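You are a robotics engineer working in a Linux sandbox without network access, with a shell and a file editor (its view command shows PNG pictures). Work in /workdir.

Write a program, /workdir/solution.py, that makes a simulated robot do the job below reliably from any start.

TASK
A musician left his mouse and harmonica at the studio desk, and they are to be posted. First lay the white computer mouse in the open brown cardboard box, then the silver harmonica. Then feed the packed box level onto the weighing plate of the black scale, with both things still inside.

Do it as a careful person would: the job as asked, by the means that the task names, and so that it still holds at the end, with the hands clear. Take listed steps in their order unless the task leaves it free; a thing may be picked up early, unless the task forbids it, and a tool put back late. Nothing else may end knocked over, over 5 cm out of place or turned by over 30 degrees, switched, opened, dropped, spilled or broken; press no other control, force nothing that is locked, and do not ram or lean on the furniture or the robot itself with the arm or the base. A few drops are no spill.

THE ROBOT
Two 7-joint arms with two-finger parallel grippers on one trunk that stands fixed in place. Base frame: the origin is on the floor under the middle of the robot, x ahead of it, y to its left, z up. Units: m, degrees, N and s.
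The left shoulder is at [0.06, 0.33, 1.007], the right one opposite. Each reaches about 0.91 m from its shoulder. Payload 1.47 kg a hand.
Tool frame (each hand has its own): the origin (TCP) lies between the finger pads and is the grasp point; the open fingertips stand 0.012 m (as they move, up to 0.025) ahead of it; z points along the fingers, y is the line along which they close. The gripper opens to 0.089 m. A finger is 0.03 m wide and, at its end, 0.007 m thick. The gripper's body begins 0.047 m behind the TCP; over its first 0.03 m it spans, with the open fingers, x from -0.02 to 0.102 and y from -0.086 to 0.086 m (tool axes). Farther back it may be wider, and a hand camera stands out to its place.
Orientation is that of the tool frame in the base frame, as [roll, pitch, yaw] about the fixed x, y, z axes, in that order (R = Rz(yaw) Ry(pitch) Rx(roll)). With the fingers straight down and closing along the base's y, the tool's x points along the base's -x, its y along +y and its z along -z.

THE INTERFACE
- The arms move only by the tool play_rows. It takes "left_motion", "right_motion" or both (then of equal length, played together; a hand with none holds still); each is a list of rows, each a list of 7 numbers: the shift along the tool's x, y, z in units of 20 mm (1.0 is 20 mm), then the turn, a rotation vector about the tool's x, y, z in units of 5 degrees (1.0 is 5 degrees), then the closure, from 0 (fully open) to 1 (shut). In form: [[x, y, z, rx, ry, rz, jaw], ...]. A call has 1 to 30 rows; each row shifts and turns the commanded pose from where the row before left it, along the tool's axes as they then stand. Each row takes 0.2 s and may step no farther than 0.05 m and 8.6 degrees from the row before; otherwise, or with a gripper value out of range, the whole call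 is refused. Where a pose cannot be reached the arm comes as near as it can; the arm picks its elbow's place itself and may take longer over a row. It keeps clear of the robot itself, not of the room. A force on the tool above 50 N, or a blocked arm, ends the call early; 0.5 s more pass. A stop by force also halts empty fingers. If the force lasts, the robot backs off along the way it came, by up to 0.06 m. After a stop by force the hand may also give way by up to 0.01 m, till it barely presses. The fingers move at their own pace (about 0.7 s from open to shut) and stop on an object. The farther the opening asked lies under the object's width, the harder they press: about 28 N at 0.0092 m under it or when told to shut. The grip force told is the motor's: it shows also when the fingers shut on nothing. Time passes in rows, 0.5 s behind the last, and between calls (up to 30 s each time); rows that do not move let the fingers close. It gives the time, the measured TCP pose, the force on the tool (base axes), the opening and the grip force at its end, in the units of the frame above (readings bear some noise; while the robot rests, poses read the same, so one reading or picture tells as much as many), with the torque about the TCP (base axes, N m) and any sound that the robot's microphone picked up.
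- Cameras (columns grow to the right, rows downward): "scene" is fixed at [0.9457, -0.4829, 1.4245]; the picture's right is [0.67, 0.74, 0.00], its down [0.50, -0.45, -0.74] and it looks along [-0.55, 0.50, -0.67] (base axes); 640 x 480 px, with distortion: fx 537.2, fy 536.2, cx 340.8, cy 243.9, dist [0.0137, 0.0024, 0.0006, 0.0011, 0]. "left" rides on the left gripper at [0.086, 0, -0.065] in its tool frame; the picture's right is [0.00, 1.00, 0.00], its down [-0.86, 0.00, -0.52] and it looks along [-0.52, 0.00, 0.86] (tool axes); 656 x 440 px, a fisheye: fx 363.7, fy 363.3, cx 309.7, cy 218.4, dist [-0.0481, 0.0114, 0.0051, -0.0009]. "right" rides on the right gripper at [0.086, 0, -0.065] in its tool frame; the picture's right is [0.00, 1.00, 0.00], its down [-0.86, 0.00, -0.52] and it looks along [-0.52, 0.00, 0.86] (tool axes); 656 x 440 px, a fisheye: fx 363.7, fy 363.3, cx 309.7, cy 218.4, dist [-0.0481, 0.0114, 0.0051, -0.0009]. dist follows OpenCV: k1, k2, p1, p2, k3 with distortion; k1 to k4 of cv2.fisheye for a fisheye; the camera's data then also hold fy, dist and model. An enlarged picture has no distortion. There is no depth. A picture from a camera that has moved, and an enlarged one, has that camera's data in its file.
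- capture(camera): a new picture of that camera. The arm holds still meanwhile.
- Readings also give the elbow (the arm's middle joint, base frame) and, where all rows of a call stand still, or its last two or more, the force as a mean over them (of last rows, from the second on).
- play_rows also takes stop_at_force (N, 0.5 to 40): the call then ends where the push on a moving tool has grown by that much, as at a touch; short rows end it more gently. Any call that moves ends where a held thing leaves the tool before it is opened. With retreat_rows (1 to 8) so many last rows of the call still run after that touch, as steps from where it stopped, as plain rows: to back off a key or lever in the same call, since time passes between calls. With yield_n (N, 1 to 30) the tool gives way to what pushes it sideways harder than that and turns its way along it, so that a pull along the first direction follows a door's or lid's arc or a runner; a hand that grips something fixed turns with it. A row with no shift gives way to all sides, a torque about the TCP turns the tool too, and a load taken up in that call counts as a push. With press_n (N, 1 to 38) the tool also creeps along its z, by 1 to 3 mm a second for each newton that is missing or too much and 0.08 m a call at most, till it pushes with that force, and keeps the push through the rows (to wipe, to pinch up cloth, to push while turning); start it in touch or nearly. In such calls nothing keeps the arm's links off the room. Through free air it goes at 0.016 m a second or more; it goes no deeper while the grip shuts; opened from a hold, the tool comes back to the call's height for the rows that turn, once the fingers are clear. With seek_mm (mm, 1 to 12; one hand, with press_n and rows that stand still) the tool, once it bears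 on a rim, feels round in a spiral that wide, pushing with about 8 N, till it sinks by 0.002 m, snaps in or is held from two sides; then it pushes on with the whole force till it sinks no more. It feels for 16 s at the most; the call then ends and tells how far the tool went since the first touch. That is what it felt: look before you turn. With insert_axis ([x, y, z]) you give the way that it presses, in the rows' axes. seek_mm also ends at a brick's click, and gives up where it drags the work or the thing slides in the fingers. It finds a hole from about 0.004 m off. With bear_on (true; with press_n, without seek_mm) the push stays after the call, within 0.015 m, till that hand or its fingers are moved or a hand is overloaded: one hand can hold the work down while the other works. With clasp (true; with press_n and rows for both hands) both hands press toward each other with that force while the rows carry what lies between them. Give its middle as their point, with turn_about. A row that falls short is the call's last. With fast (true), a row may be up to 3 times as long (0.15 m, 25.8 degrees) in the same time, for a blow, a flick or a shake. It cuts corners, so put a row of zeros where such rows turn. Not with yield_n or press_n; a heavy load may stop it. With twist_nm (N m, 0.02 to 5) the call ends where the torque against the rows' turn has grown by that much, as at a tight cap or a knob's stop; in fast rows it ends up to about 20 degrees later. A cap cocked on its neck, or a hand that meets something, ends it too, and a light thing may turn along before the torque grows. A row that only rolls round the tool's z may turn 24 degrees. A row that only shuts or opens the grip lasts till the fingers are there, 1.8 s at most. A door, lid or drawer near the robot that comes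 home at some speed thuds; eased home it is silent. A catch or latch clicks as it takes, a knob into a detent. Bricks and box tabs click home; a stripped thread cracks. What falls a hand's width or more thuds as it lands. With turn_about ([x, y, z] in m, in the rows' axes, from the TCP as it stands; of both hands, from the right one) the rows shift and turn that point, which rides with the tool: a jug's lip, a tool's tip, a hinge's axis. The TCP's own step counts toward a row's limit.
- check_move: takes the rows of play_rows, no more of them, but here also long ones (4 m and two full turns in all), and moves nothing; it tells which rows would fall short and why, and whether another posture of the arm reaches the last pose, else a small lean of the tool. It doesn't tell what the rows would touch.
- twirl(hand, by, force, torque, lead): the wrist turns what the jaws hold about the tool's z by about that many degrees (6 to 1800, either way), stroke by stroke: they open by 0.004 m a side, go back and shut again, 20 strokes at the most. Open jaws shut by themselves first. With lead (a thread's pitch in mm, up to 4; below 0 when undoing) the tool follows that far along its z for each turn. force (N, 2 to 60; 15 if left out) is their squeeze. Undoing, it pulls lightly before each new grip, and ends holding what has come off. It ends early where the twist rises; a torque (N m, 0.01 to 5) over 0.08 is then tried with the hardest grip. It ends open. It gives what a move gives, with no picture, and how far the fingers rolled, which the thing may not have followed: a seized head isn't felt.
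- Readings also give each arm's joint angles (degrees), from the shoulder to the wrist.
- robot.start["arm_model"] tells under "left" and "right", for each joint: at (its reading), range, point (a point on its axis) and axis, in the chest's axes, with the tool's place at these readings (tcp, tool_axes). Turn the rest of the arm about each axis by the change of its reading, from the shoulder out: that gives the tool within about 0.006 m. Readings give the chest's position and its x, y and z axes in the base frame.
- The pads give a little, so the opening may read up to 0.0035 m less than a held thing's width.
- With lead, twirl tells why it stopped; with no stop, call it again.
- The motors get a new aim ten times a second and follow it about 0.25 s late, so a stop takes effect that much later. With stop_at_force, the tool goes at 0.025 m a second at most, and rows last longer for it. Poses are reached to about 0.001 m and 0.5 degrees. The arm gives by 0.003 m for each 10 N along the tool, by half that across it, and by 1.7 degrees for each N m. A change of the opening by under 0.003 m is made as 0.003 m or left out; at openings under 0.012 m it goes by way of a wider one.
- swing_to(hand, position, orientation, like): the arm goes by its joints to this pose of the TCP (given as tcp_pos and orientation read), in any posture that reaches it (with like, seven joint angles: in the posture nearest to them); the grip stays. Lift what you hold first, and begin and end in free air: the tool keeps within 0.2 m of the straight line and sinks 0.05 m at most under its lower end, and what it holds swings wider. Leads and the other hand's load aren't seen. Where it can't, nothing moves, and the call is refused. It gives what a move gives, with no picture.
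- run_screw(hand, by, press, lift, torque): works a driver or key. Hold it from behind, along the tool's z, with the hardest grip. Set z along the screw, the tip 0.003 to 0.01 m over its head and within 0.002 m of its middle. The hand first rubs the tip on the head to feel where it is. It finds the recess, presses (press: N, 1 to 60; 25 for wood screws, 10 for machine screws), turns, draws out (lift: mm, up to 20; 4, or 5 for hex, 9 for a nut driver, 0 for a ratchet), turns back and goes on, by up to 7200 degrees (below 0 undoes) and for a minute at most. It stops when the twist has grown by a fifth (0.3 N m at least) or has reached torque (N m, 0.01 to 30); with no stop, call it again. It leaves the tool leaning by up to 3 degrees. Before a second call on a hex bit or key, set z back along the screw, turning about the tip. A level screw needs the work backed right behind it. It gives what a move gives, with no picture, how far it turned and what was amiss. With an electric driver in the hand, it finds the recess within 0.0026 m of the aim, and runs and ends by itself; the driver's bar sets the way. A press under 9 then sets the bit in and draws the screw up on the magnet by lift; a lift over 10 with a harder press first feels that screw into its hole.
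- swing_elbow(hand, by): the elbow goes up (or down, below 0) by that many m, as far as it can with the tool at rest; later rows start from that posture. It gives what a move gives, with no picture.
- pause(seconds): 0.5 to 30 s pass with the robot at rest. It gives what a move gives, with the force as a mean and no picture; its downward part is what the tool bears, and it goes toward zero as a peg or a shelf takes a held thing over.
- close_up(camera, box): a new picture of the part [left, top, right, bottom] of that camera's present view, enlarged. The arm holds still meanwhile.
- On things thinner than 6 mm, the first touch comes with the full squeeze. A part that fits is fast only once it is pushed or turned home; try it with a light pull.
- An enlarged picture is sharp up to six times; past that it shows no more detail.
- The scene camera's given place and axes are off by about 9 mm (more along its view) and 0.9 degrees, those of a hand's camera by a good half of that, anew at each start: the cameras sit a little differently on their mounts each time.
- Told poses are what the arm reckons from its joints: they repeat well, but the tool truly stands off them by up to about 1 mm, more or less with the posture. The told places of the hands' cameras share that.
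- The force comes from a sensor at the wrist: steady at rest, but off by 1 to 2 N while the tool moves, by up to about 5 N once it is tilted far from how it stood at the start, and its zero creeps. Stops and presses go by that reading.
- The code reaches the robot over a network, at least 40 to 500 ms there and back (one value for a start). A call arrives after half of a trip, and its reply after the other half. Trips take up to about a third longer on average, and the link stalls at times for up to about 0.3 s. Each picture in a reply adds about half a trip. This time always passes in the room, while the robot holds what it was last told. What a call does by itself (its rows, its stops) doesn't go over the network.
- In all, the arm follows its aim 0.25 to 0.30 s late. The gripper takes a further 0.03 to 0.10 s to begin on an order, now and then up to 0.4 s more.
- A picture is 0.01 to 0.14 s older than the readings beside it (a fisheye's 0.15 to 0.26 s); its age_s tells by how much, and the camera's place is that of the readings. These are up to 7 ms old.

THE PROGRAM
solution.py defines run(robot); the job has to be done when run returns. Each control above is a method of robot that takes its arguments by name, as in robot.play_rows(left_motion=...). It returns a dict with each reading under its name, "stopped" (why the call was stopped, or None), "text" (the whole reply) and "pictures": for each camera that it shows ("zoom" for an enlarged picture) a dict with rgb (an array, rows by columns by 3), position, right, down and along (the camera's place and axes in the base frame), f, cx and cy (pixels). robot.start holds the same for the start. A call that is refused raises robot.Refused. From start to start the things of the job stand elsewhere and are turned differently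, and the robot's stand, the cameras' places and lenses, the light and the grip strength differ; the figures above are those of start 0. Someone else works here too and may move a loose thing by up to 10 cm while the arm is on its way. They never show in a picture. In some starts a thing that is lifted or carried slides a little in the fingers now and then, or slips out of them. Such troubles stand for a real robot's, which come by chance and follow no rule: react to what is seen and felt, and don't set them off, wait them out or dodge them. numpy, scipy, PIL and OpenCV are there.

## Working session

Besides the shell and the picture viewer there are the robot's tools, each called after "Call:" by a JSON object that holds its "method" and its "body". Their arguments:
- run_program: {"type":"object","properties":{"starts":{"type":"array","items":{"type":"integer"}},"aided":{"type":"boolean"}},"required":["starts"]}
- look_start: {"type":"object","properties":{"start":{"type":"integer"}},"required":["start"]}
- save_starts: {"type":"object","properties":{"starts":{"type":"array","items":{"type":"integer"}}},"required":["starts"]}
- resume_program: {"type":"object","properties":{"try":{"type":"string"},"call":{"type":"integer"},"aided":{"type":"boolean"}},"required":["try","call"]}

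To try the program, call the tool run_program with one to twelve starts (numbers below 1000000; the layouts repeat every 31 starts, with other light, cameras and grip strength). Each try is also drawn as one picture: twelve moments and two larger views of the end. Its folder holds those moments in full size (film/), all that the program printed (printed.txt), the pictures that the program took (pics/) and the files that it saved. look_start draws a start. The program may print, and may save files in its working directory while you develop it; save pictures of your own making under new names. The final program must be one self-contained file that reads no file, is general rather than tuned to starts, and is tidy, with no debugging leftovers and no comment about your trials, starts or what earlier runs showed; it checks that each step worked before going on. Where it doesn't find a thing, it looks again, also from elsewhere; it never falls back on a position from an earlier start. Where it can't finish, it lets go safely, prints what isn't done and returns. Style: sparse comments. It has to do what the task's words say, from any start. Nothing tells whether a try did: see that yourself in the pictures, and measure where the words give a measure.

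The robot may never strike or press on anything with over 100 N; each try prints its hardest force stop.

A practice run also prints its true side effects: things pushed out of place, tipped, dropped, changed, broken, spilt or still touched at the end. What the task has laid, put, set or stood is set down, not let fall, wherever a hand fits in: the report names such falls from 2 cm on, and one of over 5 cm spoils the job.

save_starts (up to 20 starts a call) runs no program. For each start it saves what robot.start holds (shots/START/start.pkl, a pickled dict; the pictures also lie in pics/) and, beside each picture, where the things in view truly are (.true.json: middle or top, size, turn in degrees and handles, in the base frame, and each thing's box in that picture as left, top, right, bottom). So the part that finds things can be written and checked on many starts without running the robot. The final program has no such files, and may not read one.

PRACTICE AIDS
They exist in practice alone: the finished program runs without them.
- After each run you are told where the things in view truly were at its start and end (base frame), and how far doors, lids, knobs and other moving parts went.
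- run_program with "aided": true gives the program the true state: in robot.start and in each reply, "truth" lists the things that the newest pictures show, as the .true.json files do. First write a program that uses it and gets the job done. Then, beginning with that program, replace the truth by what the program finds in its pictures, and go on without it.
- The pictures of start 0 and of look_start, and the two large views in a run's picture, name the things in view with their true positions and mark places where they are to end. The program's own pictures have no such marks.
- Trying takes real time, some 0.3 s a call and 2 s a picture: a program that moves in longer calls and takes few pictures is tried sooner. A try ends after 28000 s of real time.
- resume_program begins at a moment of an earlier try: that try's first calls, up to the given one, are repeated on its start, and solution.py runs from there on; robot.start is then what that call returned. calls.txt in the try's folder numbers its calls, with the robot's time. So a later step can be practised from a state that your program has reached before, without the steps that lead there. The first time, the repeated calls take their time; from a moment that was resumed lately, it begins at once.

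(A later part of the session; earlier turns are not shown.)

```bash
cd /workdir && wc -l src/*.py && cat build.sh && cat src/a_geom.py src/b_see.py
```

```text
  170 src/a_geom.py
  257 src/b_see.py
   84 src/c2_find.py
  339 src/c_plan.py
  116 src/d_hand.py
  277 src/e_job.py
   28 src/x_edge.py
   16 src/x_post.py
   21 src/x_rim.py
   45 src/y_log.py
   20 src/z_aided.py
 1373 total
cd /workdir
cat src/a_geom.py src/b_see.py src/c_plan.py src/c2_find.py src/d_hand.py src/e_job.py "$@" > solution.py && python3 -c "import solution" && wc -l solution.py
"""Pack the mouse and the harmonica into the box, then set the box on the scale.

A pose is [x, y, z, yaw, lean_x, lean_y] in metres and degrees: a turn about the vertical,
then a lean (a level rotation vector). A thing's origin is the middle of its underside and
its x runs along its length. A hand's yaw points to its camera and is not wrapped.
"""
from collections import Counter
from contextlib import suppress
from copy import copy
from dataclasses import dataclass
from itertools import product
from operator import itemgetter

import cv2
import numpy as np
from scipy.spatial.transform import Rotation

DESK = 0.76
HANDS = ("left", "right")
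SIDE = {"left": 1, "right": -1}
FULL_OPEN = 0.089
FINGERS_DOWN = np.diag([1.0, -1.0, -1.0])

# Length, width, height and corner radius.
SIZE = {
    "mouse": (0.103, 0.059, 0.026, 0.022),
    "harmonica": (0.088, 0.025, 0.018, 0.002),
    "box": (0.19, 0.15, 0.04, 0.0),
    "scale": (0.22, 0.17, 0.018, 0.018),
}
ITEMS = ("mouse", "harmonica")
CARD = 0.003
# In the scale's frame, whose x points away from its display.
PLATE = (0.018, 0.0, 0.018)
DISPLAY = (-0.083, 0.0, 0.018)
TARE_BUTTON = (-0.086, -0.055, 0.0)


class Setback(Exception):
    """A step did not work out; the job goes on from a fresh look."""


def wrap(angle, period=360.0):
    return (angle + period / 2) % period - period / 2


def pose_at(point, yaw=0.0, lean=(0.0, 0.0)):
    return np.array([*point, yaw, *lean], float)


def shifted(pose, by):
    return pose + np.r_[by, 0.0, 0.0, 0.0]


def axes(pose):
    zero = np.zeros_like(pose[..., 3])
    lean = Rotation.from_rotvec(np.stack([pose[..., 4], pose[..., 5], zero], -1), degrees=True)
    turn = Rotation.from_rotvec(np.stack([zero, zero, pose[..., 3]], -1), degrees=True)
    return (lean * turn).as_matrix()


def to_world(pose, points):
    points = np.asarray(points, float)
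    origin = pose[..., None, :3] if points.ndim == 2 else pose[..., :3]
    return points @ np.swapaxes(axes(pose), -1, -2) + origin


def to_local(pose, points):
    return (points - pose[:3]) @ axes(pose)


def pose_from(point, matrix, near_yaw):
    up = matrix[:, 2]
    hinge = np.array([-up[1], up[0], 0.0])
    sine = np.linalg.norm(hinge)
    lean = hinge * np.degrees(np.arctan2(sine, up[2])) / max(sine, 1e-12)
    ahead = Rotation.from_rotvec(-lean, degrees=True).apply(matrix[:, 0])
    yaw = np.degrees(np.arctan2(ahead[1], ahead[0]))
    return pose_at(point, near_yaw + wrap(yaw - near_yaw), lean[:2])


def compose(frame, local):
    return pose_from(to_world(frame, local[:3]), axes(frame) @ axes(local), frame[3] + local[3])


def relative(frame, pose):
    return pose_from(to_local(frame, pose[:3]), axes(frame).T @ axes(pose), pose[3] - frame[3])


def inverse(pose):
    return relative(pose, np.zeros(6))


def gap(a, b):
    return float(np.linalg.norm(a[:2] - b[:2]))


def offset(a, b):
    """About how far a thing's outline moves between two poses; half turns don't count."""
    return gap(a, b) + abs(wrap(a[3] - b[3], 180)) / 900


def tilt(pose):
    return float(np.hypot(pose[4], pose[5]))


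def outline(length, width, radius, count, z=0.0):
    """Evenly spaced points round a rounded rectangle, and their outward normals."""
    turn = np.radians(np.add.outer([0, 90, 180, 270], np.linspace(0, 90, 7)))
    signs = np.array([[1, 1], [-1, 1], [-1, -1], [1, -1]])
    centres = signs * [length / 2 - radius, width / 2 - radius]
    normals = np.stack([np.cos(turn), np.sin(turn)], -1)
    path = np.dstack([centres[:, None] + radius * normals, normals]).reshape(-1, 4)
    path = np.vstack([path, path[:1]])
    run = np.r_[0, np.cumsum(np.linalg.norm(np.diff(path[:, :2], axis=0), axis=1) + 1e-9)]
    stops = (np.arange(count) + 0.5) / count * run[-1]
    x, y, nx, ny = (np.interp(stops, run, column) for column in path.T)
    return np.c_[x, y, np.full(count, z)], np.c_[nx, ny, np.zeros(count)]


def lattice(half_x, half_y, nx, ny, z=0.0):
    xs, ys = np.linspace(-half_x, half_x, nx), np.linspace(-half_y, half_y, ny)
    return np.array([(x, y, z) for x in xs for y in ys])


def body_points(name):
    length, width, height, radius = SIZE[name]
    count = int((length + width) / 0.003)
    rings = [outline(length, width, radius, count, z)[0] for z in (0.0, height)]
    return np.vstack(rings + [lattice(length / 3, width / 3, 7, 5)])


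def tip_ahead(opening):
    """How far the fingertips stand ahead of the TCP; they advance as the jaws close."""
    return np.sqrt(0.055 ** 2 - (opening / 2 - 0.009) ** 2) - 0.030


def loft(sections, step):
    """Surface points of a solid given by its sections (z, x0, x1, y0, y1)."""
    points = []
    for a, b in zip(np.array(sections[:-1]), np.array(sections[1:])):
        for z, x0, x1, y0, y1 in np.linspace(a, b, int(np.abs(a - b).max() / step) + 2):
            xs = np.linspace(x0, x1, int((x1 - x0) / step) + 2)
            ys = np.linspace(y0, y1, int((y1 - y0) / step) + 2)
            points += [*product(xs, (y0, y1), [z]), *product((x0, x1), ys[1:-1], [z])]
    return np.array(points) @ FINGERS_DOWN


def finger_parts(opening):
    t, y = tip_ahead(opening), opening / 2
    pad = [(t, -0.016, 0.016, y, y + 0.007), (t - 0.024, -0.016, 0.016, y, y + 0.01),
           (t - 0.04, -0.016, 0.016, y, y + 0.02)]
    link = [(t - 0.036, -0.012, 0.012, y, y + 0.02),
            (t - 0.06, -0.009, 0.009, y + 0.01, y + 0.042),
            (t - 0.07, -0.009, 0.009, y + 0.01, y + 0.042), (-0.095, -0.009, 0.009, 0.03, 0.05)]
    parts = [loft(pad, 0.006), loft(link, 0.01)]
    return parts + [part * [1, -1, 1] for part in parts]


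PALM = loft([(-0.047, -0.02, 0.02, -0.045, 0.045), (-0.09, -0.03, 0.03, -0.054, 0.054),
             (-0.16, -0.041, 0.041, -0.056, 0.056), (-0.27, -0.04, 0.04, -0.04, 0.04)], 0.02)
BACK_BLOCK = loft([(-0.075, -0.063, -0.03, -0.018, 0.018),
                   (-0.125, -0.063, -0.03, -0.018, 0.018)], 0.015)
CAMERA_MOUNT = loft([(-0.054, 0.092, 0.098, -0.015, 0.015), (-0.075, 0.072, 0.113, -0.015, 0.015),
                     (-0.095, 0.065, 0.1, -0.015, 0.015), (-0.13, 0.035, 0.05, -0.008, 0.008)],
                    0.015)


def hand_points(opening):
    return np.vstack([*finger_parts(opening), PALM, BACK_BLOCK, CAMERA_MOUNT])


# ---------------------------------------------------------------- seeing

class View:
    """A hand camera's picture as colour layers, NaN where the view is blocked."""

    def __init__(self, picture, mount_shift=0.0):
        self.picture = picture
        self.position = np.asarray(picture["position"], float) + mount_shift
        self.frame = np.array([picture[k] for k in ("right", "down", "along")], float)
        smooth = cv2.GaussianBlur(np.asarray(picture["rgb"], np.float32), (0, 0), 0.8)
        red, green, blue = cv2.split(np.log(smooth + 8))
        warm = red - blue
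        wood = (warm > 0.45) & (red > 4.2)
        light = red - (np.median(red[wood]) if wood.any() else 5.0)
        self.layers = {
            "light": light,
            "warm": warm,
            "hue": red - 1.55 * green + 0.55 * blue,
            "rim": 2 * green - red,
            "dull": np.max([warm, -2 * warm - 0.3, np.minimum(-1.5 * light - 0.8, 0.75)], 0
                           ).clip(None, 1.0),
            "comb": light + warm,
        }

    def pixels(self, points):
        p = self.picture
        x, y, z = np.moveaxis((points - self.position) @ self.frame.T, -1, 0)
        radius = np.hypot(x, y) + 1e-9
        angle = np.minimum(np.arctan2(radius, z), 1.5)
        bent = angle * np.polyval([*p["dist"][3::-1], 1.0], angle ** 2) / radius
        return np.stack([p["cx"] + p["f"] * bent * x, p["cy"] + p["fy"] * bent * y], -1)

    def hiding(self, solids):
        """The same view without the pixels that these convex point sets cover."""
        mask = np.zeros(self.layers["light"].shape, np.uint8)
        for points in solids:
            cv2.fillConvexPoly(mask, cv2.convexHull(np.int32(self.pixels(points))), 1)
        hidden = cv2.dilate(mask, np.ones((9, 9), np.uint8)) > 0
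        other = copy(self)
        other.layers = {k: np.where(hidden, np.float32("nan"), v) for k, v in self.layers.items()}
        return other

    def sample(self, layer, points):
        where = np.float32(self.pixels(points))
        return cv2.remap(self.layers[layer], where, None, cv2.INTER_LINEAR, borderValue=np.nan)


def step_up(value, scale):
    return np.tanh(value / scale)


# Each model lists its tests as (weight, votes); votes run from -1 to 1, one row per probe.

def box_model(at, fine):
    rim, out = outline(0.187, 0.147, 0.0, 96 if fine else 32, SIZE["box"][2])
    top = at("rim", rim)
    inner, outer = (step_up(top - at("rim", rim + d * out), 0.12) for d in (-0.005, 0.005))
    inside = at("hue", rim - 0.012 * out)
    return [(1.0, inner), (1.0, outer), (1.0, np.minimum(inner, outer)),
            (0.7, step_up(at("hue", rim + 0.03 * out) - inside, 0.04)),
            (0.5, step_up(at("warm", rim) - 0.3, 0.1))]


def scale_model(at, fine):
    edge, out = outline(*SIZE["scale"][:2], SIZE["scale"][3], 64 if fine else 24, 0.016)
    within = at("light", edge - 0.005 * out)
    display = lattice(0.008, 0.025, 2, 4) + DISPLAY
    return [(2.0, step_up(at("light", edge + 0.005 * out) - within - 0.15, 0.7)),
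            (1.0, step_up(-0.6 - at("light", edge - 0.012 * out), 0.2)),
            (1.0, step_up(0.4 - at("dull", display), 0.15))]


def pale_thing(at, edge, out, middle, span, contrast):
    tests = [(1.0, step_up(0.42 - at("dull", middle), 0.12)),
             (0.5, step_up(0.12 - np.abs(at("hue", middle)), 0.05))]
    for d in span:
        outer, inner = edge + d * out, edge - d * out
        rise = step_up(np.maximum(at("dull", outer) - at("dull", inner) - 0.03,
                                  0.5 * (at("light", inner) - at("light", outer)) - 0.1), contrast)
        opposite = np.roll(rise, len(rise) // 2, 0)
        tests += [(1.2 / len(span), rise), (1.2 / len(span), np.minimum(rise, opposite))]
    return tests


def mouse_model(at, fine):
    edge, out = outline(0.102, 0.058, 0.022, 48 if fine else 20, 0.012)
    middle = lattice(0.035, 0.015, 4, 3, 0.02)
    tests = pale_thing(at, edge, out, middle, (0.003, 0.007) if fine else (0.007,), 0.12)
    return tests + [(0.5, step_up(at("light", middle) + 0.25, 0.2))]


def harmonica_model(at, fine):
    edge, out = outline(0.076, 0.022, 0.002, 40 if fine else 18, 0.016)
    middle = lattice(0.03, 0.006, 5, 2, 0.018)
    tests = pale_thing(at, edge, out, middle, (0.003, 0.006) if fine else (0.006,), 0.25)
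    comb, cover = (at("dull", lattice(x, 0.004, 2, 2, 0.016)) for x in (0.043, 0.032))
    return tests + [(1.0, step_up((comb - cover).min(0, keepdims=True) - 0.1, 0.2))]


def upturned_model(at, fine):
    """The harmonica on a long edge: the rims of its covers, with the wooden comb at both ends."""
    def rows(layer, length, count, ys, z=0.024):
        return np.array([at(layer, lattice(length, 0, count, 1, z) + (0, y, 0)) for y in ys])

    count = 8 if fine else 4
    rims = rows("dull", 0.033, count, (-0.007, 0.007))
    beside = rows("dull", 0.033, count, (-0.014, 0.014))
    around = rows("dull", 0.033, count, (-0.028, 0.028))
    silver = rims.min(0)
    beyond = rows("dull", 0.046, 2, (-0.007, 0, 0.007)).min(0)
    comb = rows("comb", 0.0405, 2, (0,))[0]
    return [(1.5, step_up(around.min(0) - silver - 0.08, 0.15)),
            (0.5, step_up(beside.max(0) - silver - 0.08, 0.15)),
            (0.5, step_up(around - rims + 0.05, 0.15).mean(0)),
            (1.5, step_up((beyond - silver[[0, -1]]).min(0, keepdims=True) - 0.05, 0.15)),
            (1.0, step_up(comb - rows("comb", 0.034, 2, (0,))[0], 0.2)),
            (1.0, step_up(comb - rows("comb", 0.0405, 2, (-0.008, 0.008)).max(0), 0.15)),
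            (0.5, step_up(comb - rows("comb", 0.049, 2, (0,))[0], 0.15))]


def fingertips_model(at, fine):
    inner, outer = np.array([(0.014, 0.0445, -0.0115), (0.014, 0.0525, -0.0115)])
    tests = []
    for a, b, out in ((inner, outer, (0, 0, -1)), (inner, inner - (0.026, 0, 0), (0, -0.7, -0.7)),
                      (outer, outer + (0, 0, 0.018), (0, 1, 0))):
        edge = np.linspace(a, b, 8)[1:-1]
        for d in (0.0007, 0.002, 0.004):
            off, on = (np.vstack([side, side * (1, -1, 1)])
                       for side in (edge + d * np.array(out), edge - d * np.array(out)))
            tests.append((1.0, step_up(at("light", off) - at("light", on), 0.9)))
    return tests


# The model, the yaws to scan and the height at which its outline lies.
MODELS = {
    "box": (box_model, np.arange(0, 180, 3), 0.04),
    "scale": (scale_model, np.arange(0, 360, 6), 0.016),
    "mouse": (mouse_model, np.arange(0, 180, 10), 0.014),
    "harmonica": (harmonica_model, np.arange(0, 180, 7.5), 0.017),
    "upturned": (upturned_model, np.arange(0, 180, 4), 0.024),
    "fingertips": (fingertips_model, (), 0.0),
}


def tally(tests):
    """The weighted mean vote, with unseen probes counting nothing, and the share seen."""
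    total = sum(weight for weight, _ in tests)
    score = sum(weight * np.nansum(votes, 0) / len(votes) for weight, votes in tests)
    seen = sum(weight * np.isfinite(votes).mean(0) for weight, votes in tests)
    return score / total, seen / total


def desk_map(area, cell, z):
    xs, ys = np.arange(*area[:2], cell), np.arange(*area[2:], cell)
    return np.stack(np.broadcast_arrays(xs[:, None], ys, z), -1)


def scan(name, view, area, z, count):
    """The likeliest places of a thing that stands at height z with its middle in the area."""
    model, yaws, height = MODELS[name]
    cell = 0.003
    pad = int((0.16 if name in ("box", "scale") else 0.08) / cell)
    grid = desk_map(np.add(area, pad * cell * np.array([-1, 1, -1, 1])), cell, z + height)
    layers = {k: view.sample(k, grid) for k in view.layers}
    stride = 2 if name == "scale" else 1
    places = grid[pad:-pad:stride, pad:-pad:stride]
    rows, columns = np.subtract(grid.shape[:2], 2 * pad)
    scores = []
    for yaw in yaws:
        def at(layer, points):
            offsets = np.rint(to_world(pose_at((0, 0, 0), yaw), points)[:, :2] / cell) + pad
            return np.array([layers[layer][i:i + rows:stride, j:j + columns:stride]
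                             for i, j in offsets.astype(int)])
        scores.append(tally(model(at, False))[0])
    best, turn = np.max(scores, 0), np.argmax(scores, 0)
    found = []
    for _ in range(count):
        peak = np.unravel_index(best.argmax(), best.shape)
        found.append(pose_at((*places[peak][:2], z), yaws[turn[peak]]))
        best[np.linalg.norm(places - places[peak], axis=-1) < 0.025] = -1
    return found


def rate(name, view, poses):
    """How well each pose explains the view, and how much of the thing it shows."""
    frames, origins = np.swapaxes(axes(poses), 1, 2), poses[:, None, :3]
    return np.array(tally(MODELS[name][0](
        lambda layer, points: view.sample(layer, points @ frames + origins).T, True)))


@dataclass
class Sighting:
    pose: np.ndarray
    score: float
    seen: float

    @property
    def quality(self):
        return self.score / max(self.seen, 0.45)


def propped(poses):
    """Leaning poses of the box, each with its lowest corner on the desk."""
    poses = poses.copy()
    poses[:, 2] = DESK + np.abs(axes(poses)[:, 2, :2]) @ SIZE["box"][:2] / 2
    return poses


def refine(name, view, pose, spread=(0.004, 0.004, 0, 4, 0, 0), rounds=7, settle=np.copy):
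    """Fit a pose to the view by the cross-entropy method."""
    noise = np.random.default_rng(0).standard_normal((rounds, 120, 6))
    shape = np.diag(np.array(spread, float))
    for draws in noise:
        poses = settle(pose + np.vstack([draws, -draws]) @ shape)
        score, seen = rate(name, view, poses)
        elite = poses[np.argsort(-score / np.maximum(seen, 0.3))[:24]]
        values, vectors = np.linalg.eigh(0.7 * np.cov((elite - pose).T) + 0.15 * shape.T @ shape)
        pose, shape = elite.mean(0), (vectors * np.sqrt(values.clip(0))).T
    return Sighting(pose, *rate(name, view, pose[None])[:, 0])


def mount_offset(picture, hand_pose):
    """How far the camera truly sits from its told place, from where the open fingertips show."""
    tips = refine("fingertips", View(picture), hand_pose, (0.006, 0.006, 0.006, 0, 0, 0), 9)
    return -to_local(hand_pose, tips.pose[:3]) if tips.quality > 0.55 else None


def find_back(views):
    """The x of the equipment along the desk's back: the longest line from wood to black."""
    grid = desk_map((0.4, 1.1, -0.7, 0.8), 0.002, DESK)
    edges = []
    for view in views:
        light, warm = view.sample("light", grid), view.sample("warm", grid)
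        wood, black = (light > -0.7) & (warm > 0.5), light < -0.9
        edges.append(np.nan_to_num(light[:-4] - light[4:]).clip(0, 1.5) * wood[:-4] * black[4:])
    run = np.cumsum(cv2.blur(np.max(edges, 0), (1, 7)), axis=1) * 0.002
    # The best 0.26 m of each line is left out, as one loose thing may account for it.
    length = run[:, -1] - (run[:, 130:] - run[:, :-130]).max(1)
    return grid[2 + length.argmax(), 0, 0], length.max()


def find_clutter(views, back, known):
    """Footprints (x0, x1, y0, y1) of the large black things that stand before the desk's back."""
    cell = 0.004
    grid = desk_map((back - 0.34, back - 0.05, -0.7, 0.7), cell, DESK + 0.015)
    light, warm = (np.array([view.sample(k, grid) for view in views]) for k in ("light", "warm"))
    pale = (light > -0.2) | ((light > -0.9) & (warm > 0.5))
    black = ~pale.any(0) & np.isfinite(light).any(0)
    for name, pose in known.items():
        local = np.abs(to_local(pose, grid)[..., :2])
        black &= (local > np.divide(SIZE[name][:2], 2) + 0.012).any(-1)
    black = cv2.morphologyEx(np.uint8(black), cv2.MORPH_OPEN, np.ones((7, 7), np.uint8))
    return [(grid[top, 0, 0], back, grid[0, left, 1], grid[0, left + wide - 1, 1])
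            for left, top, wide, _, area in cv2.connectedComponentsWithStats(black)[2][1:]
            if area * cell ** 2 > 0.003]
```

```bash
cd /workdir && cat src/c_plan.py src/c2_find.py
```

```text
# ---------------------------------------------------------------- planning

OPENING = {"mouse": 0.078, "harmonica": 0.042, "box": 0.024}
HELD_WIDTH = {"mouse": 0.059, "harmonica": 0.025, "box": CARD}
SQUEEZE = {"mouse": 0.046, "harmonica": 0.008, "box": 0.0}
GRIPPED_WIDTH = {"mouse": (0.051, 0.066), "harmonica": (0.014, 0.032), "box": (0.001, 0.008)}
FLOOR_GAP = {"mouse": 0.007, "harmonica": 0.004, "box": 0.009}
CARRY_HEIGHT = {"mouse": DESK + 0.053, "harmonica": DESK + 0.053, "box": DESK + 0.04}
HAND_POINTS = {name: hand_points(opening) for name, opening in OPENING.items()}
SHUT_HAND = hand_points(0.0)
BODY_POINTS = {name: body_points(name) for name in OPENING}
TRAVEL_HEIGHT = 0.98
HOVER = 0.09
LONGEST_STRETCH = 0.636
LEAST_ROOM = 0.003
first = itemgetter(0)


def from_shoulder(side, point):
    return point - (0.06, 0.33 * SIDE[side], 1.007)


def bearing(side, pose):
    x, y, _ = from_shoulder(side, pose[:3])
    return np.degrees(np.arctan2(y, x))


def unwound(side, pose):
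    """The same pose with the yaw that twists the wrist least."""
    ahead = bearing(side, pose)
    return pose_at(pose[:3], ahead + wrap(pose[3] - ahead), pose[4:])


def stretch(side, pose):
    """The distance from the shoulder to the wrist."""
    up = axes(pose)[:, 2]
    arm = from_shoulder(side, pose[:3] + 0.247 * up)
    return np.hypot(arm @ up, np.linalg.norm(np.cross(arm, up)) - 0.076)


def raised(side, pose, height):
    """The pose brought up to a height, and drawn in if the arm would not reach it there."""
    pose = shifted(pose, (0, 0, max(height - pose[2], 0)))
    inward = -from_shoulder(side, pose[:3]) * (1, 1, 0)
    for _ in range(40):
        if stretch(side, pose) > LONGEST_STRETCH:
            pose = shifted(pose, 0.004 * inward / np.linalg.norm(inward))
    return pose


def approach(side, grasp):
    """The way down to a grasp from the height of travel."""
    hover = raised(side, grasp, grasp[2] + HOVER)
    return [raised(side, grasp, TRAVEL_HEIGHT), hover, shifted(grasp, (0, 0, 0.04)), grasp]


def strain(side, pose):
    reach, twist = stretch(side, pose), abs(pose[3] - bearing(side, pose))
    if reach > LONGEST_STRETCH or twist > 172:
        return np.inf
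    return 25 * max(reach - 0.6, 0) + max(twist - 140, 0) / 30


def crowding(free, ample=0.02):
    return np.inf if free < LEAST_ROOM else 5 * max(1 - free / ample, 0) ** 2


def along(waypoints, step, turn):
    """Poses that lead through the waypoints in steps no larger than these."""
    poses = [waypoints[0]]
    for a, b in zip(waypoints, waypoints[1:]):
        span = max(np.linalg.norm((b - a)[:3]) / step, np.linalg.norm((b - a)[3:]) / turn)
        poses += list(np.linspace(a, b, int(span) + 2)[1:])
    return np.array(poses)


def viewpoint(side, place, target):
    """The hand pose at a place from which its camera faces the target."""
    away = np.subtract(place, target)
    slant = np.degrees(np.arctan2(np.hypot(*away[:2]) + 0.086, away[2] + 0.065)) - 31
    upright = unwound(side, pose_at(place, np.degrees(np.arctan2(away[1], away[0]))))
    return compose(upright, pose_at((0, 0, 0), 0, (0, np.clip(slant, -10, 25))))


def grips(name):
    """Hand poses in the thing's frame, each with the cost of choosing it."""
    if name == "box":
        length, width = np.subtract(SIZE["box"][:2], CARD) / 2
        spots = [(u, s * width, 0, abs(u) * 20) for u in (-0.024, -0.012, 0, 0.012, 0.024)
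                 for s in (1, -1)]
        spots += [(s * length, v, 90, 1.5 + abs(v) * 20) for v in (-0.02, 0, 0.02)
                  for s in (1, -1)]
        leans = [(0, 0), (0, 12), (0, -12)]
    else:
        reach = (0.012,) if name == "mouse" else (0.012, 0.024)
        spots = [(u, 0, 0, abs(u) * 40) for u in (0, *reach, *np.negative(reach))]
        leans = list(product((0,) if name == "mouse" else (0, 12, -12), (0, 12, -12, 24, -24)))
    pads = np.vstack(finger_parts(HELD_WIDTH[name])[::2])
    options = []
    for (x, y, yaw, cost), flip, (roll, pitch) in product(spots, (0, 180), leans):
        turned = compose(pose_at((x, y, 0), yaw + flip), pose_at((0, 0, 0), 0, (roll, pitch)))
        tips = to_world(turned, (0, 0, -0.015)) - turned[:3]
        lift = FLOOR_GAP[name] - to_world(turned, pads)[:, 2].min()
        options.append((shifted(turned, (-tips[0], -tips[1], lift)),
                        cost + (pitch / 20) ** 2 + abs(roll) / 6))
    return options


GRIPS = {name: grips(name) for name in OPENING}


def kind_of(name, side, grip):
    return name, side, round(grip[3] / 90) % 4


class Block:
    """An upright prism with rounded corners, as an obstacle."""

    def __init__(self, pose, length, width, height, radius=0.0):
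        self.origin, self.frame = pose[:3], axes(pose)
        self.core = np.array([length, width]) / 2 - radius
        self.height, self.radius = height, radius

    def distance(self, points):
        x, y, z = np.moveaxis((points - self.origin) @ self.frame, -1, 0)
        x, y, z = np.abs(x) - self.core[0], np.abs(y) - self.core[1], z - self.height
        side = np.hypot(x.clip(0), y.clip(0)) + np.maximum(x, y).clip(None, 0) - self.radius
        return np.hypot(side.clip(0), z.clip(0)) + np.maximum(side, z).clip(None, 0)


def room(points, blocks):
    return min(block.distance(points).min() for block in blocks)


def over(pose, name, frame, margin=0.0):
    """Whether a pose's origin lies within the outline of the named thing."""
    return bool(np.all(np.abs(to_local(frame, pose[:3])[:2])
                       < np.divide(SIZE[name][:2], 2) + margin))


@dataclass
class Hold:
    side: str
    grip: np.ndarray
    cost: float


@dataclass
class Carry:
    hold: Hold
    route: list
    end: np.ndarray


class Layout:
    """What is known of the desk, and the moves that fit into it."""

    def __init__(self):
        self.things = {}
        self.back = None
        self.clutter = []
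        self.attempts = Counter()

    def fixtures(self):
        """The equipment along the back with its shelf and controls, and what stands before it."""
        return [Block(pose_at((self.back + 0.49, 0, DESK)), 1.0, 4.0, 1.0)] + [
            Block(pose_at(((x0 + x1) / 2, (y0 + y1) / 2, DESK)), x1 - x0, y1 - y0 + 0.008, 0.165)
            for x0, x1, y0, y1 in self.clutter]

    def blocks(self, *without):
        found = self.fixtures()
        for name, pose in self.things.items():
            if name in without:
                continue
            if name != "box":
                found.append(Block(pose, *SIZE[name]))
                continue
            length, width, height, _ = SIZE["box"]
            for s in (0.5, -0.5):
                found += [Block(compose(pose, pose_at((s * (length - CARD), 0, 0))),
                                CARD, width, height),
                          Block(compose(pose, pose_at((0, s * (width - CARD), 0))),
                                length, CARD, height)]
        return found

    def resting(self, name, pose):
        """The pose brought down on whatever lies under its middle."""
        for base, height in (("box", CARD), ("scale", SIZE["scale"][2])):
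            frame = self.things.get(base)
            if name not in (base, "scale") and frame is not None and over(pose, base, frame):
                local = relative(frame, pose)
                return compose(frame, pose_at((*local[:2], height), local[3]))
        return pose_at((*pose[:2], DESK), pose[3])

    def in_box(self, name):
        if name not in self.things or "box" not in self.things:
            return False
        corners = to_local(self.things["box"], to_world(self.things[name], BODY_POINTS[name]))
        return bool(np.all(np.abs(corners[:, :2]) < np.divide(SIZE["box"][:2], 2) + 0.004))

    def move(self, name, pose):
        """Note a thing's new pose; what lies in it goes along."""
        for item in self.load(name)[1:]:
            self.things[item] = compose(pose, relative(self.things[name], self.things[item]))
        self.things[name] = pose

    def box_on_plate(self):
        if "box" not in self.things or "scale" not in self.things:
            return False
        local = relative(self.things["scale"], self.things["box"])
        return (gap(local, np.array(PLATE)) < 0.016 and abs(wrap(local[3] - 90, 180)) < 15
                and tilt(local) < 3)

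    def goals(self, name):
        """Where the thing is to go. The box lies across the scale, clear of its button."""
        if name == "box":
            return [compose(self.things["scale"], pose_at(PLATE, yaw)) for yaw in (90, -90)]
        places = (0.028, -0.028) if name == "mouse" else (0.044, -0.044, 0.0)
        slots = [pose_at((u, 0, CARD), yaw) for u in places for yaw in (90, -90)]
        if name == "harmonica":
            slots += [pose_at((0, v, CARD), yaw) for v in (0.03, -0.03) for yaw in (0, 180)]
        blocks = self.blocks(name)
        poses = [compose(self.things["box"], slot) for slot in slots]
        return [pose for pose in poses if room(to_world(pose, BODY_POINTS[name]), blocks) > 0.005]

    def spots_around(self, name):
        """Free places at and near the thing's own, the nearest first."""
        pose, blocks = self.things[name], self.blocks(*self.load(name))
        turns = np.radians(np.arange(0, 360, 22.5))
        ring = np.c_[np.cos(turns), np.sin(turns), 0 * turns]
        spots = [pose] + [shifted(pose, r * way) for r in (0.025, 0.045, 0.07, 0.1) for way in ring]
        return [spot for spot in spots if spot[0] > self.back - 0.36
                and room(to_world(spot, BODY_POINTS[name]), blocks) > 0.004]

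    def load(self, name):
        return (name, *filter(self.in_box, ITEMS)) if name == "box" else (name,)

    def holds(self, name, pose):
        """The ways to take the thing at this pose, the best and least tried first."""
        blocks, found = self.blocks(name), []
        for grip, cost in GRIPS[name]:
            grasp = compose(pose, grip)
            efforts = {side: strain(side, unwound(side, grasp))
                       + 0.3 * self.attempts[kind_of(name, side, grip)] ** 2 for side in HANDS}
            if min(efforts.values()) < np.inf:
                cost += crowding(room(to_world(grasp, HAND_POINTS[name]), blocks))
                found += [Hold(side, grip, cost + effort) for side, effort in efforts.items()]
        return sorted((hold for hold in found if hold.cost < np.inf), key=lambda hold: hold.cost)

    def deliveries(self, name, hold, start, goals):
        """The hand poses that set the thing down at these goals, each with its cost."""
        blocks = self.blocks(*self.load(name))
        for goal in goals:
            end = compose(goal, hold.grip)
            end[3] = start[3] + wrap(end[3] - start[3])
            cost = strain(hold.side, end) + abs(end[3] - start[3]) / 120 + 4 * gap(start, end)
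            if cost < np.inf:
                cost += crowding(room(to_world(end, HAND_POINTS[name]), blocks))
            yield cost, end

    def carry_route(self, name, hold, start, end):
        """The cost and the waypoints of a carry that passes low over everything."""
        blocks, held = self.blocks(*self.load(name)), inverse(hold.grip)
        body = to_world(held, BODY_POINTS[name])
        points = np.vstack([HAND_POINTS[name], body])
        best = (np.inf, None)
        for extra, corner, turned in product((0, 0.015, 0.035), (0.5, 0, 1), (0.5, 0, 1)):
            cost = 80 * extra + 0.1 * (corner != 0.5) + 0.1 * (turned != 0.5)
            if cost >= best[0]:
                continue
            height = CARRY_HEIGHT[name] + extra
            a, b = (shifted(pose, (0, 0, max(height - to_world(pose, body)[:, 2].min(), 0)))
                    for pose in (start, end))
            route = [a, a + (b - a) * (corner, 1 - corner, 0.5, turned, turned, turned), b]
            poses = along(route, 0.015, 6)
            if max(stretch(hold.side, pose) for pose in poses) < LONGEST_STRETCH + 0.008:
                cost += crowding(room(to_world(poses, points), blocks), 0.012)
                best = min(best, (cost, route), key=first)
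        return best

    def plan_carry(self, name, options):
        """The cheapest of these (cost, hold, start, end) with its route, or None."""
        least, best = np.inf, None
        for cost, hold, start, end in sorted(options, key=first)[:14]:
            if cost < least:
                extra, route = self.carry_route(name, hold, start, end)
                if cost + extra < least:
                    least, best = cost + extra, Carry(hold, route, end)
        return best

    def plan_transfer(self, name):
        """The best way to take the thing and bring it to its goal, or None."""
        pose, goals, blocks, options = self.things[name], self.goals(name), self.blocks(name), []
        for hold in self.holds(name, pose)[:24]:
            start = unwound(hold.side, compose(pose, hold.grip))
            way_in = along(approach(hold.side, start), 0.03, 6)
            if room(to_world(way_in, HAND_POINTS[name]), blocks) >= LEAST_ROOM:
                options += [(hold.cost + cost, hold, start, end)
                            for cost, end in self.deliveries(name, hold, start, goals)]
        return self.plan_carry(name, options)

    def plan_delivery(self, name, hold, start, goals):
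        return self.plan_carry(name, [(cost, hold, start, end)
                                      for cost, end in self.deliveries(name, hold, start, goals)])

    def plan_drag(self, name):
        """A hand pose on the thing's top and a shift that brings it into the open, or None."""
        pose, blocks, body = self.things[name], self.blocks(name), BODY_POINTS[name]
        tightest = min(room(to_world(pose, body), blocks), LEAST_ROOM) - 0.001
        options = []
        for spot in self.spots_around(name):
            if gap(spot, pose) > 0 and room(to_world(along([pose, spot], 0.01, 6), body),
                                            blocks) > tightest:
                options += [(hold.cost + 15 * gap(spot, pose), spot[:3] - pose[:3])
                            for hold in self.holds(name, spot)[:1]]
        for _, shift in sorted(options, key=first)[:6]:
            cost, side, touch = min(self.touches(name, shift), key=first)
            if cost < np.inf:
                return side, touch, shift
        return None

    def touches(self, name, shift):
        """Poses of a shut hand with its lowest tip on the thing's top, for a drag by this shift."""
        pose, blocks = self.things[name], self.blocks(name)
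        for side, lean, yaw, u in product(HANDS, (0, 15, 25, 35), range(-165, 166, 15),
                                          (0, 0.02, -0.02)):
            ahead = np.radians(bearing(side, pose))
            touch = pose_at((0, 0, 0), np.degrees(ahead) + yaw,
                            (lean * np.sin(ahead), -lean * np.cos(ahead)))
            points = to_world(touch, SHUT_HAND)
            tip = points[points[:, 2] < points[:, 2].min() + 0.001].mean(0)
            touch[:3] = to_world(pose, (u, 0, SIZE[name][2])) - tip
            ends = np.array([touch, shifted(touch, shift)])
            cost = max(strain(side, end) for end in ends) + (lean / 30) ** 2 + 30 * abs(u)
            if cost < np.inf:
                cost += crowding(room(to_world(ends, SHUT_HAND), blocks))
            yield cost, side, touch


# ---------------------------------------------------------------- finding

# The quality of a sighting from which on it is trusted, and below which it is dismissed.
CONVINCING = {"box": 0.6, "scale": 0.6, "mouse": 0.78, "harmonica": 0.78}
PLAUSIBLE = {"box": 0.38, "scale": 0.4, "mouse": 0.6, "harmonica": 0.55}


class Finder:
    """Finds the things of a layout in pictures."""

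    def __init__(self, layout):
        self.layout = layout
        self.decoys = {name: [] for name in SIZE}
        self.handled = set()

    def models(self, name):
        return (name, "upturned") if name == "harmonica" and name in self.handled else (name,)

    def fit(self, name, model, view, pose):
        resting = self.layout.resting
        sighting = refine(model, view, resting(name, pose))
        if abs(resting(name, sighting.pose)[2] - sighting.pose[2]) > 0.002:
            sighting = refine(model, view, resting(name, sighting.pose))
        if name == "box" and name in self.handled:
            leaning = refine(model, view, pose, (0.007, 0.007, 0, 2, 5, 5), 12, propped)
            if tilt(leaning.pose) > 3 and leaning.quality > sighting.quality + 0.08:
                return leaning
        return sighting

    def rule_out(self, name):
        if name in ITEMS:
            self.decoys[name].append(self.layout.things[name])

    def handicap(self, name, pose):
        """What counts against a place where the thing cannot be or has been mistaken before."""
        decoys, things = list(self.decoys[name]), self.layout.things
        if name == "harmonica" and "scale" in things:
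            decoys.append(to_world(things["scale"], DISPLAY))
        blocked = room(pose[None, :3], self.layout.fixtures()) < -0.006
        return 0.3 * (blocked or any(gap(pose, decoy) < 0.015 for decoy in decoys))

    def merit(self, name, sighting):
        return sighting.quality - self.handicap(name, sighting.pose)

    def rank(self, name, model, view, sighting):
        """Steep views count for more, and a thing is presumed to lie flat and to stay put."""
        pose, known = sighting.pose, self.layout.things.get(name)
        stayed = known is not None and offset(pose, known) < 0.015
        slant = gap(view.position, pose) / (view.position[2] - DESK)
        return (sighting.score - self.handicap(name, pose) + 0.1 * stayed - 0.06 * slant
                - 0.25 * (model == "upturned"))

    def search(self, name, views, area, models):
        """The best sighting in an area (x0, x1, y0, y1)."""
        known, options = self.layout.things.get(name), []
        heights = [DESK] + [DESK + SIZE["scale"][2]] * (name == "box" and name in self.handled)
        for view, model in product(views, models):
            seeds = [] if known is None else [known]
            for z in heights:
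                seeds += scan(model, view, area, z, 3 if name in ITEMS else 2)
            for seed in seeds:
                sighting = self.fit(name, model, view, seed)
                # A part of the box fits in several ways, so the other views have a say.
                support = sum(refine(model, other, sighting.pose).score
                              for other in views if name == "box" and other is not view)
                options.append((self.rank(name, model, view, sighting) + support, sighting))
        return max(options, key=first)[1]

    def search_near(self, name, views):
        x, y = self.layout.things[name][:2]
        return self.search(name, views, (x - 0.13, x + 0.13, y - 0.13, y + 0.13), self.models(name))

    def search_desk(self, name, views):
        things, back = self.layout.things, self.layout.back
        if name == "scale" and "box" in things:
            views = [view.hiding([to_world(things["box"], BODY_POINTS["box"])]) for view in views]
        near = self.search_near(name, views) if name in things else None
        if near and self.merit(name, near) > CONVINCING[name]:
            return near
        far = self.search(name, views, (back - 0.45, back, -0.6, 0.6), (name,))
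        stays = near and self.merit(name, near) > PLAUSIBLE[name]
        return near if stays and self.merit(name, far) <= CONVINCING[name] else far
```

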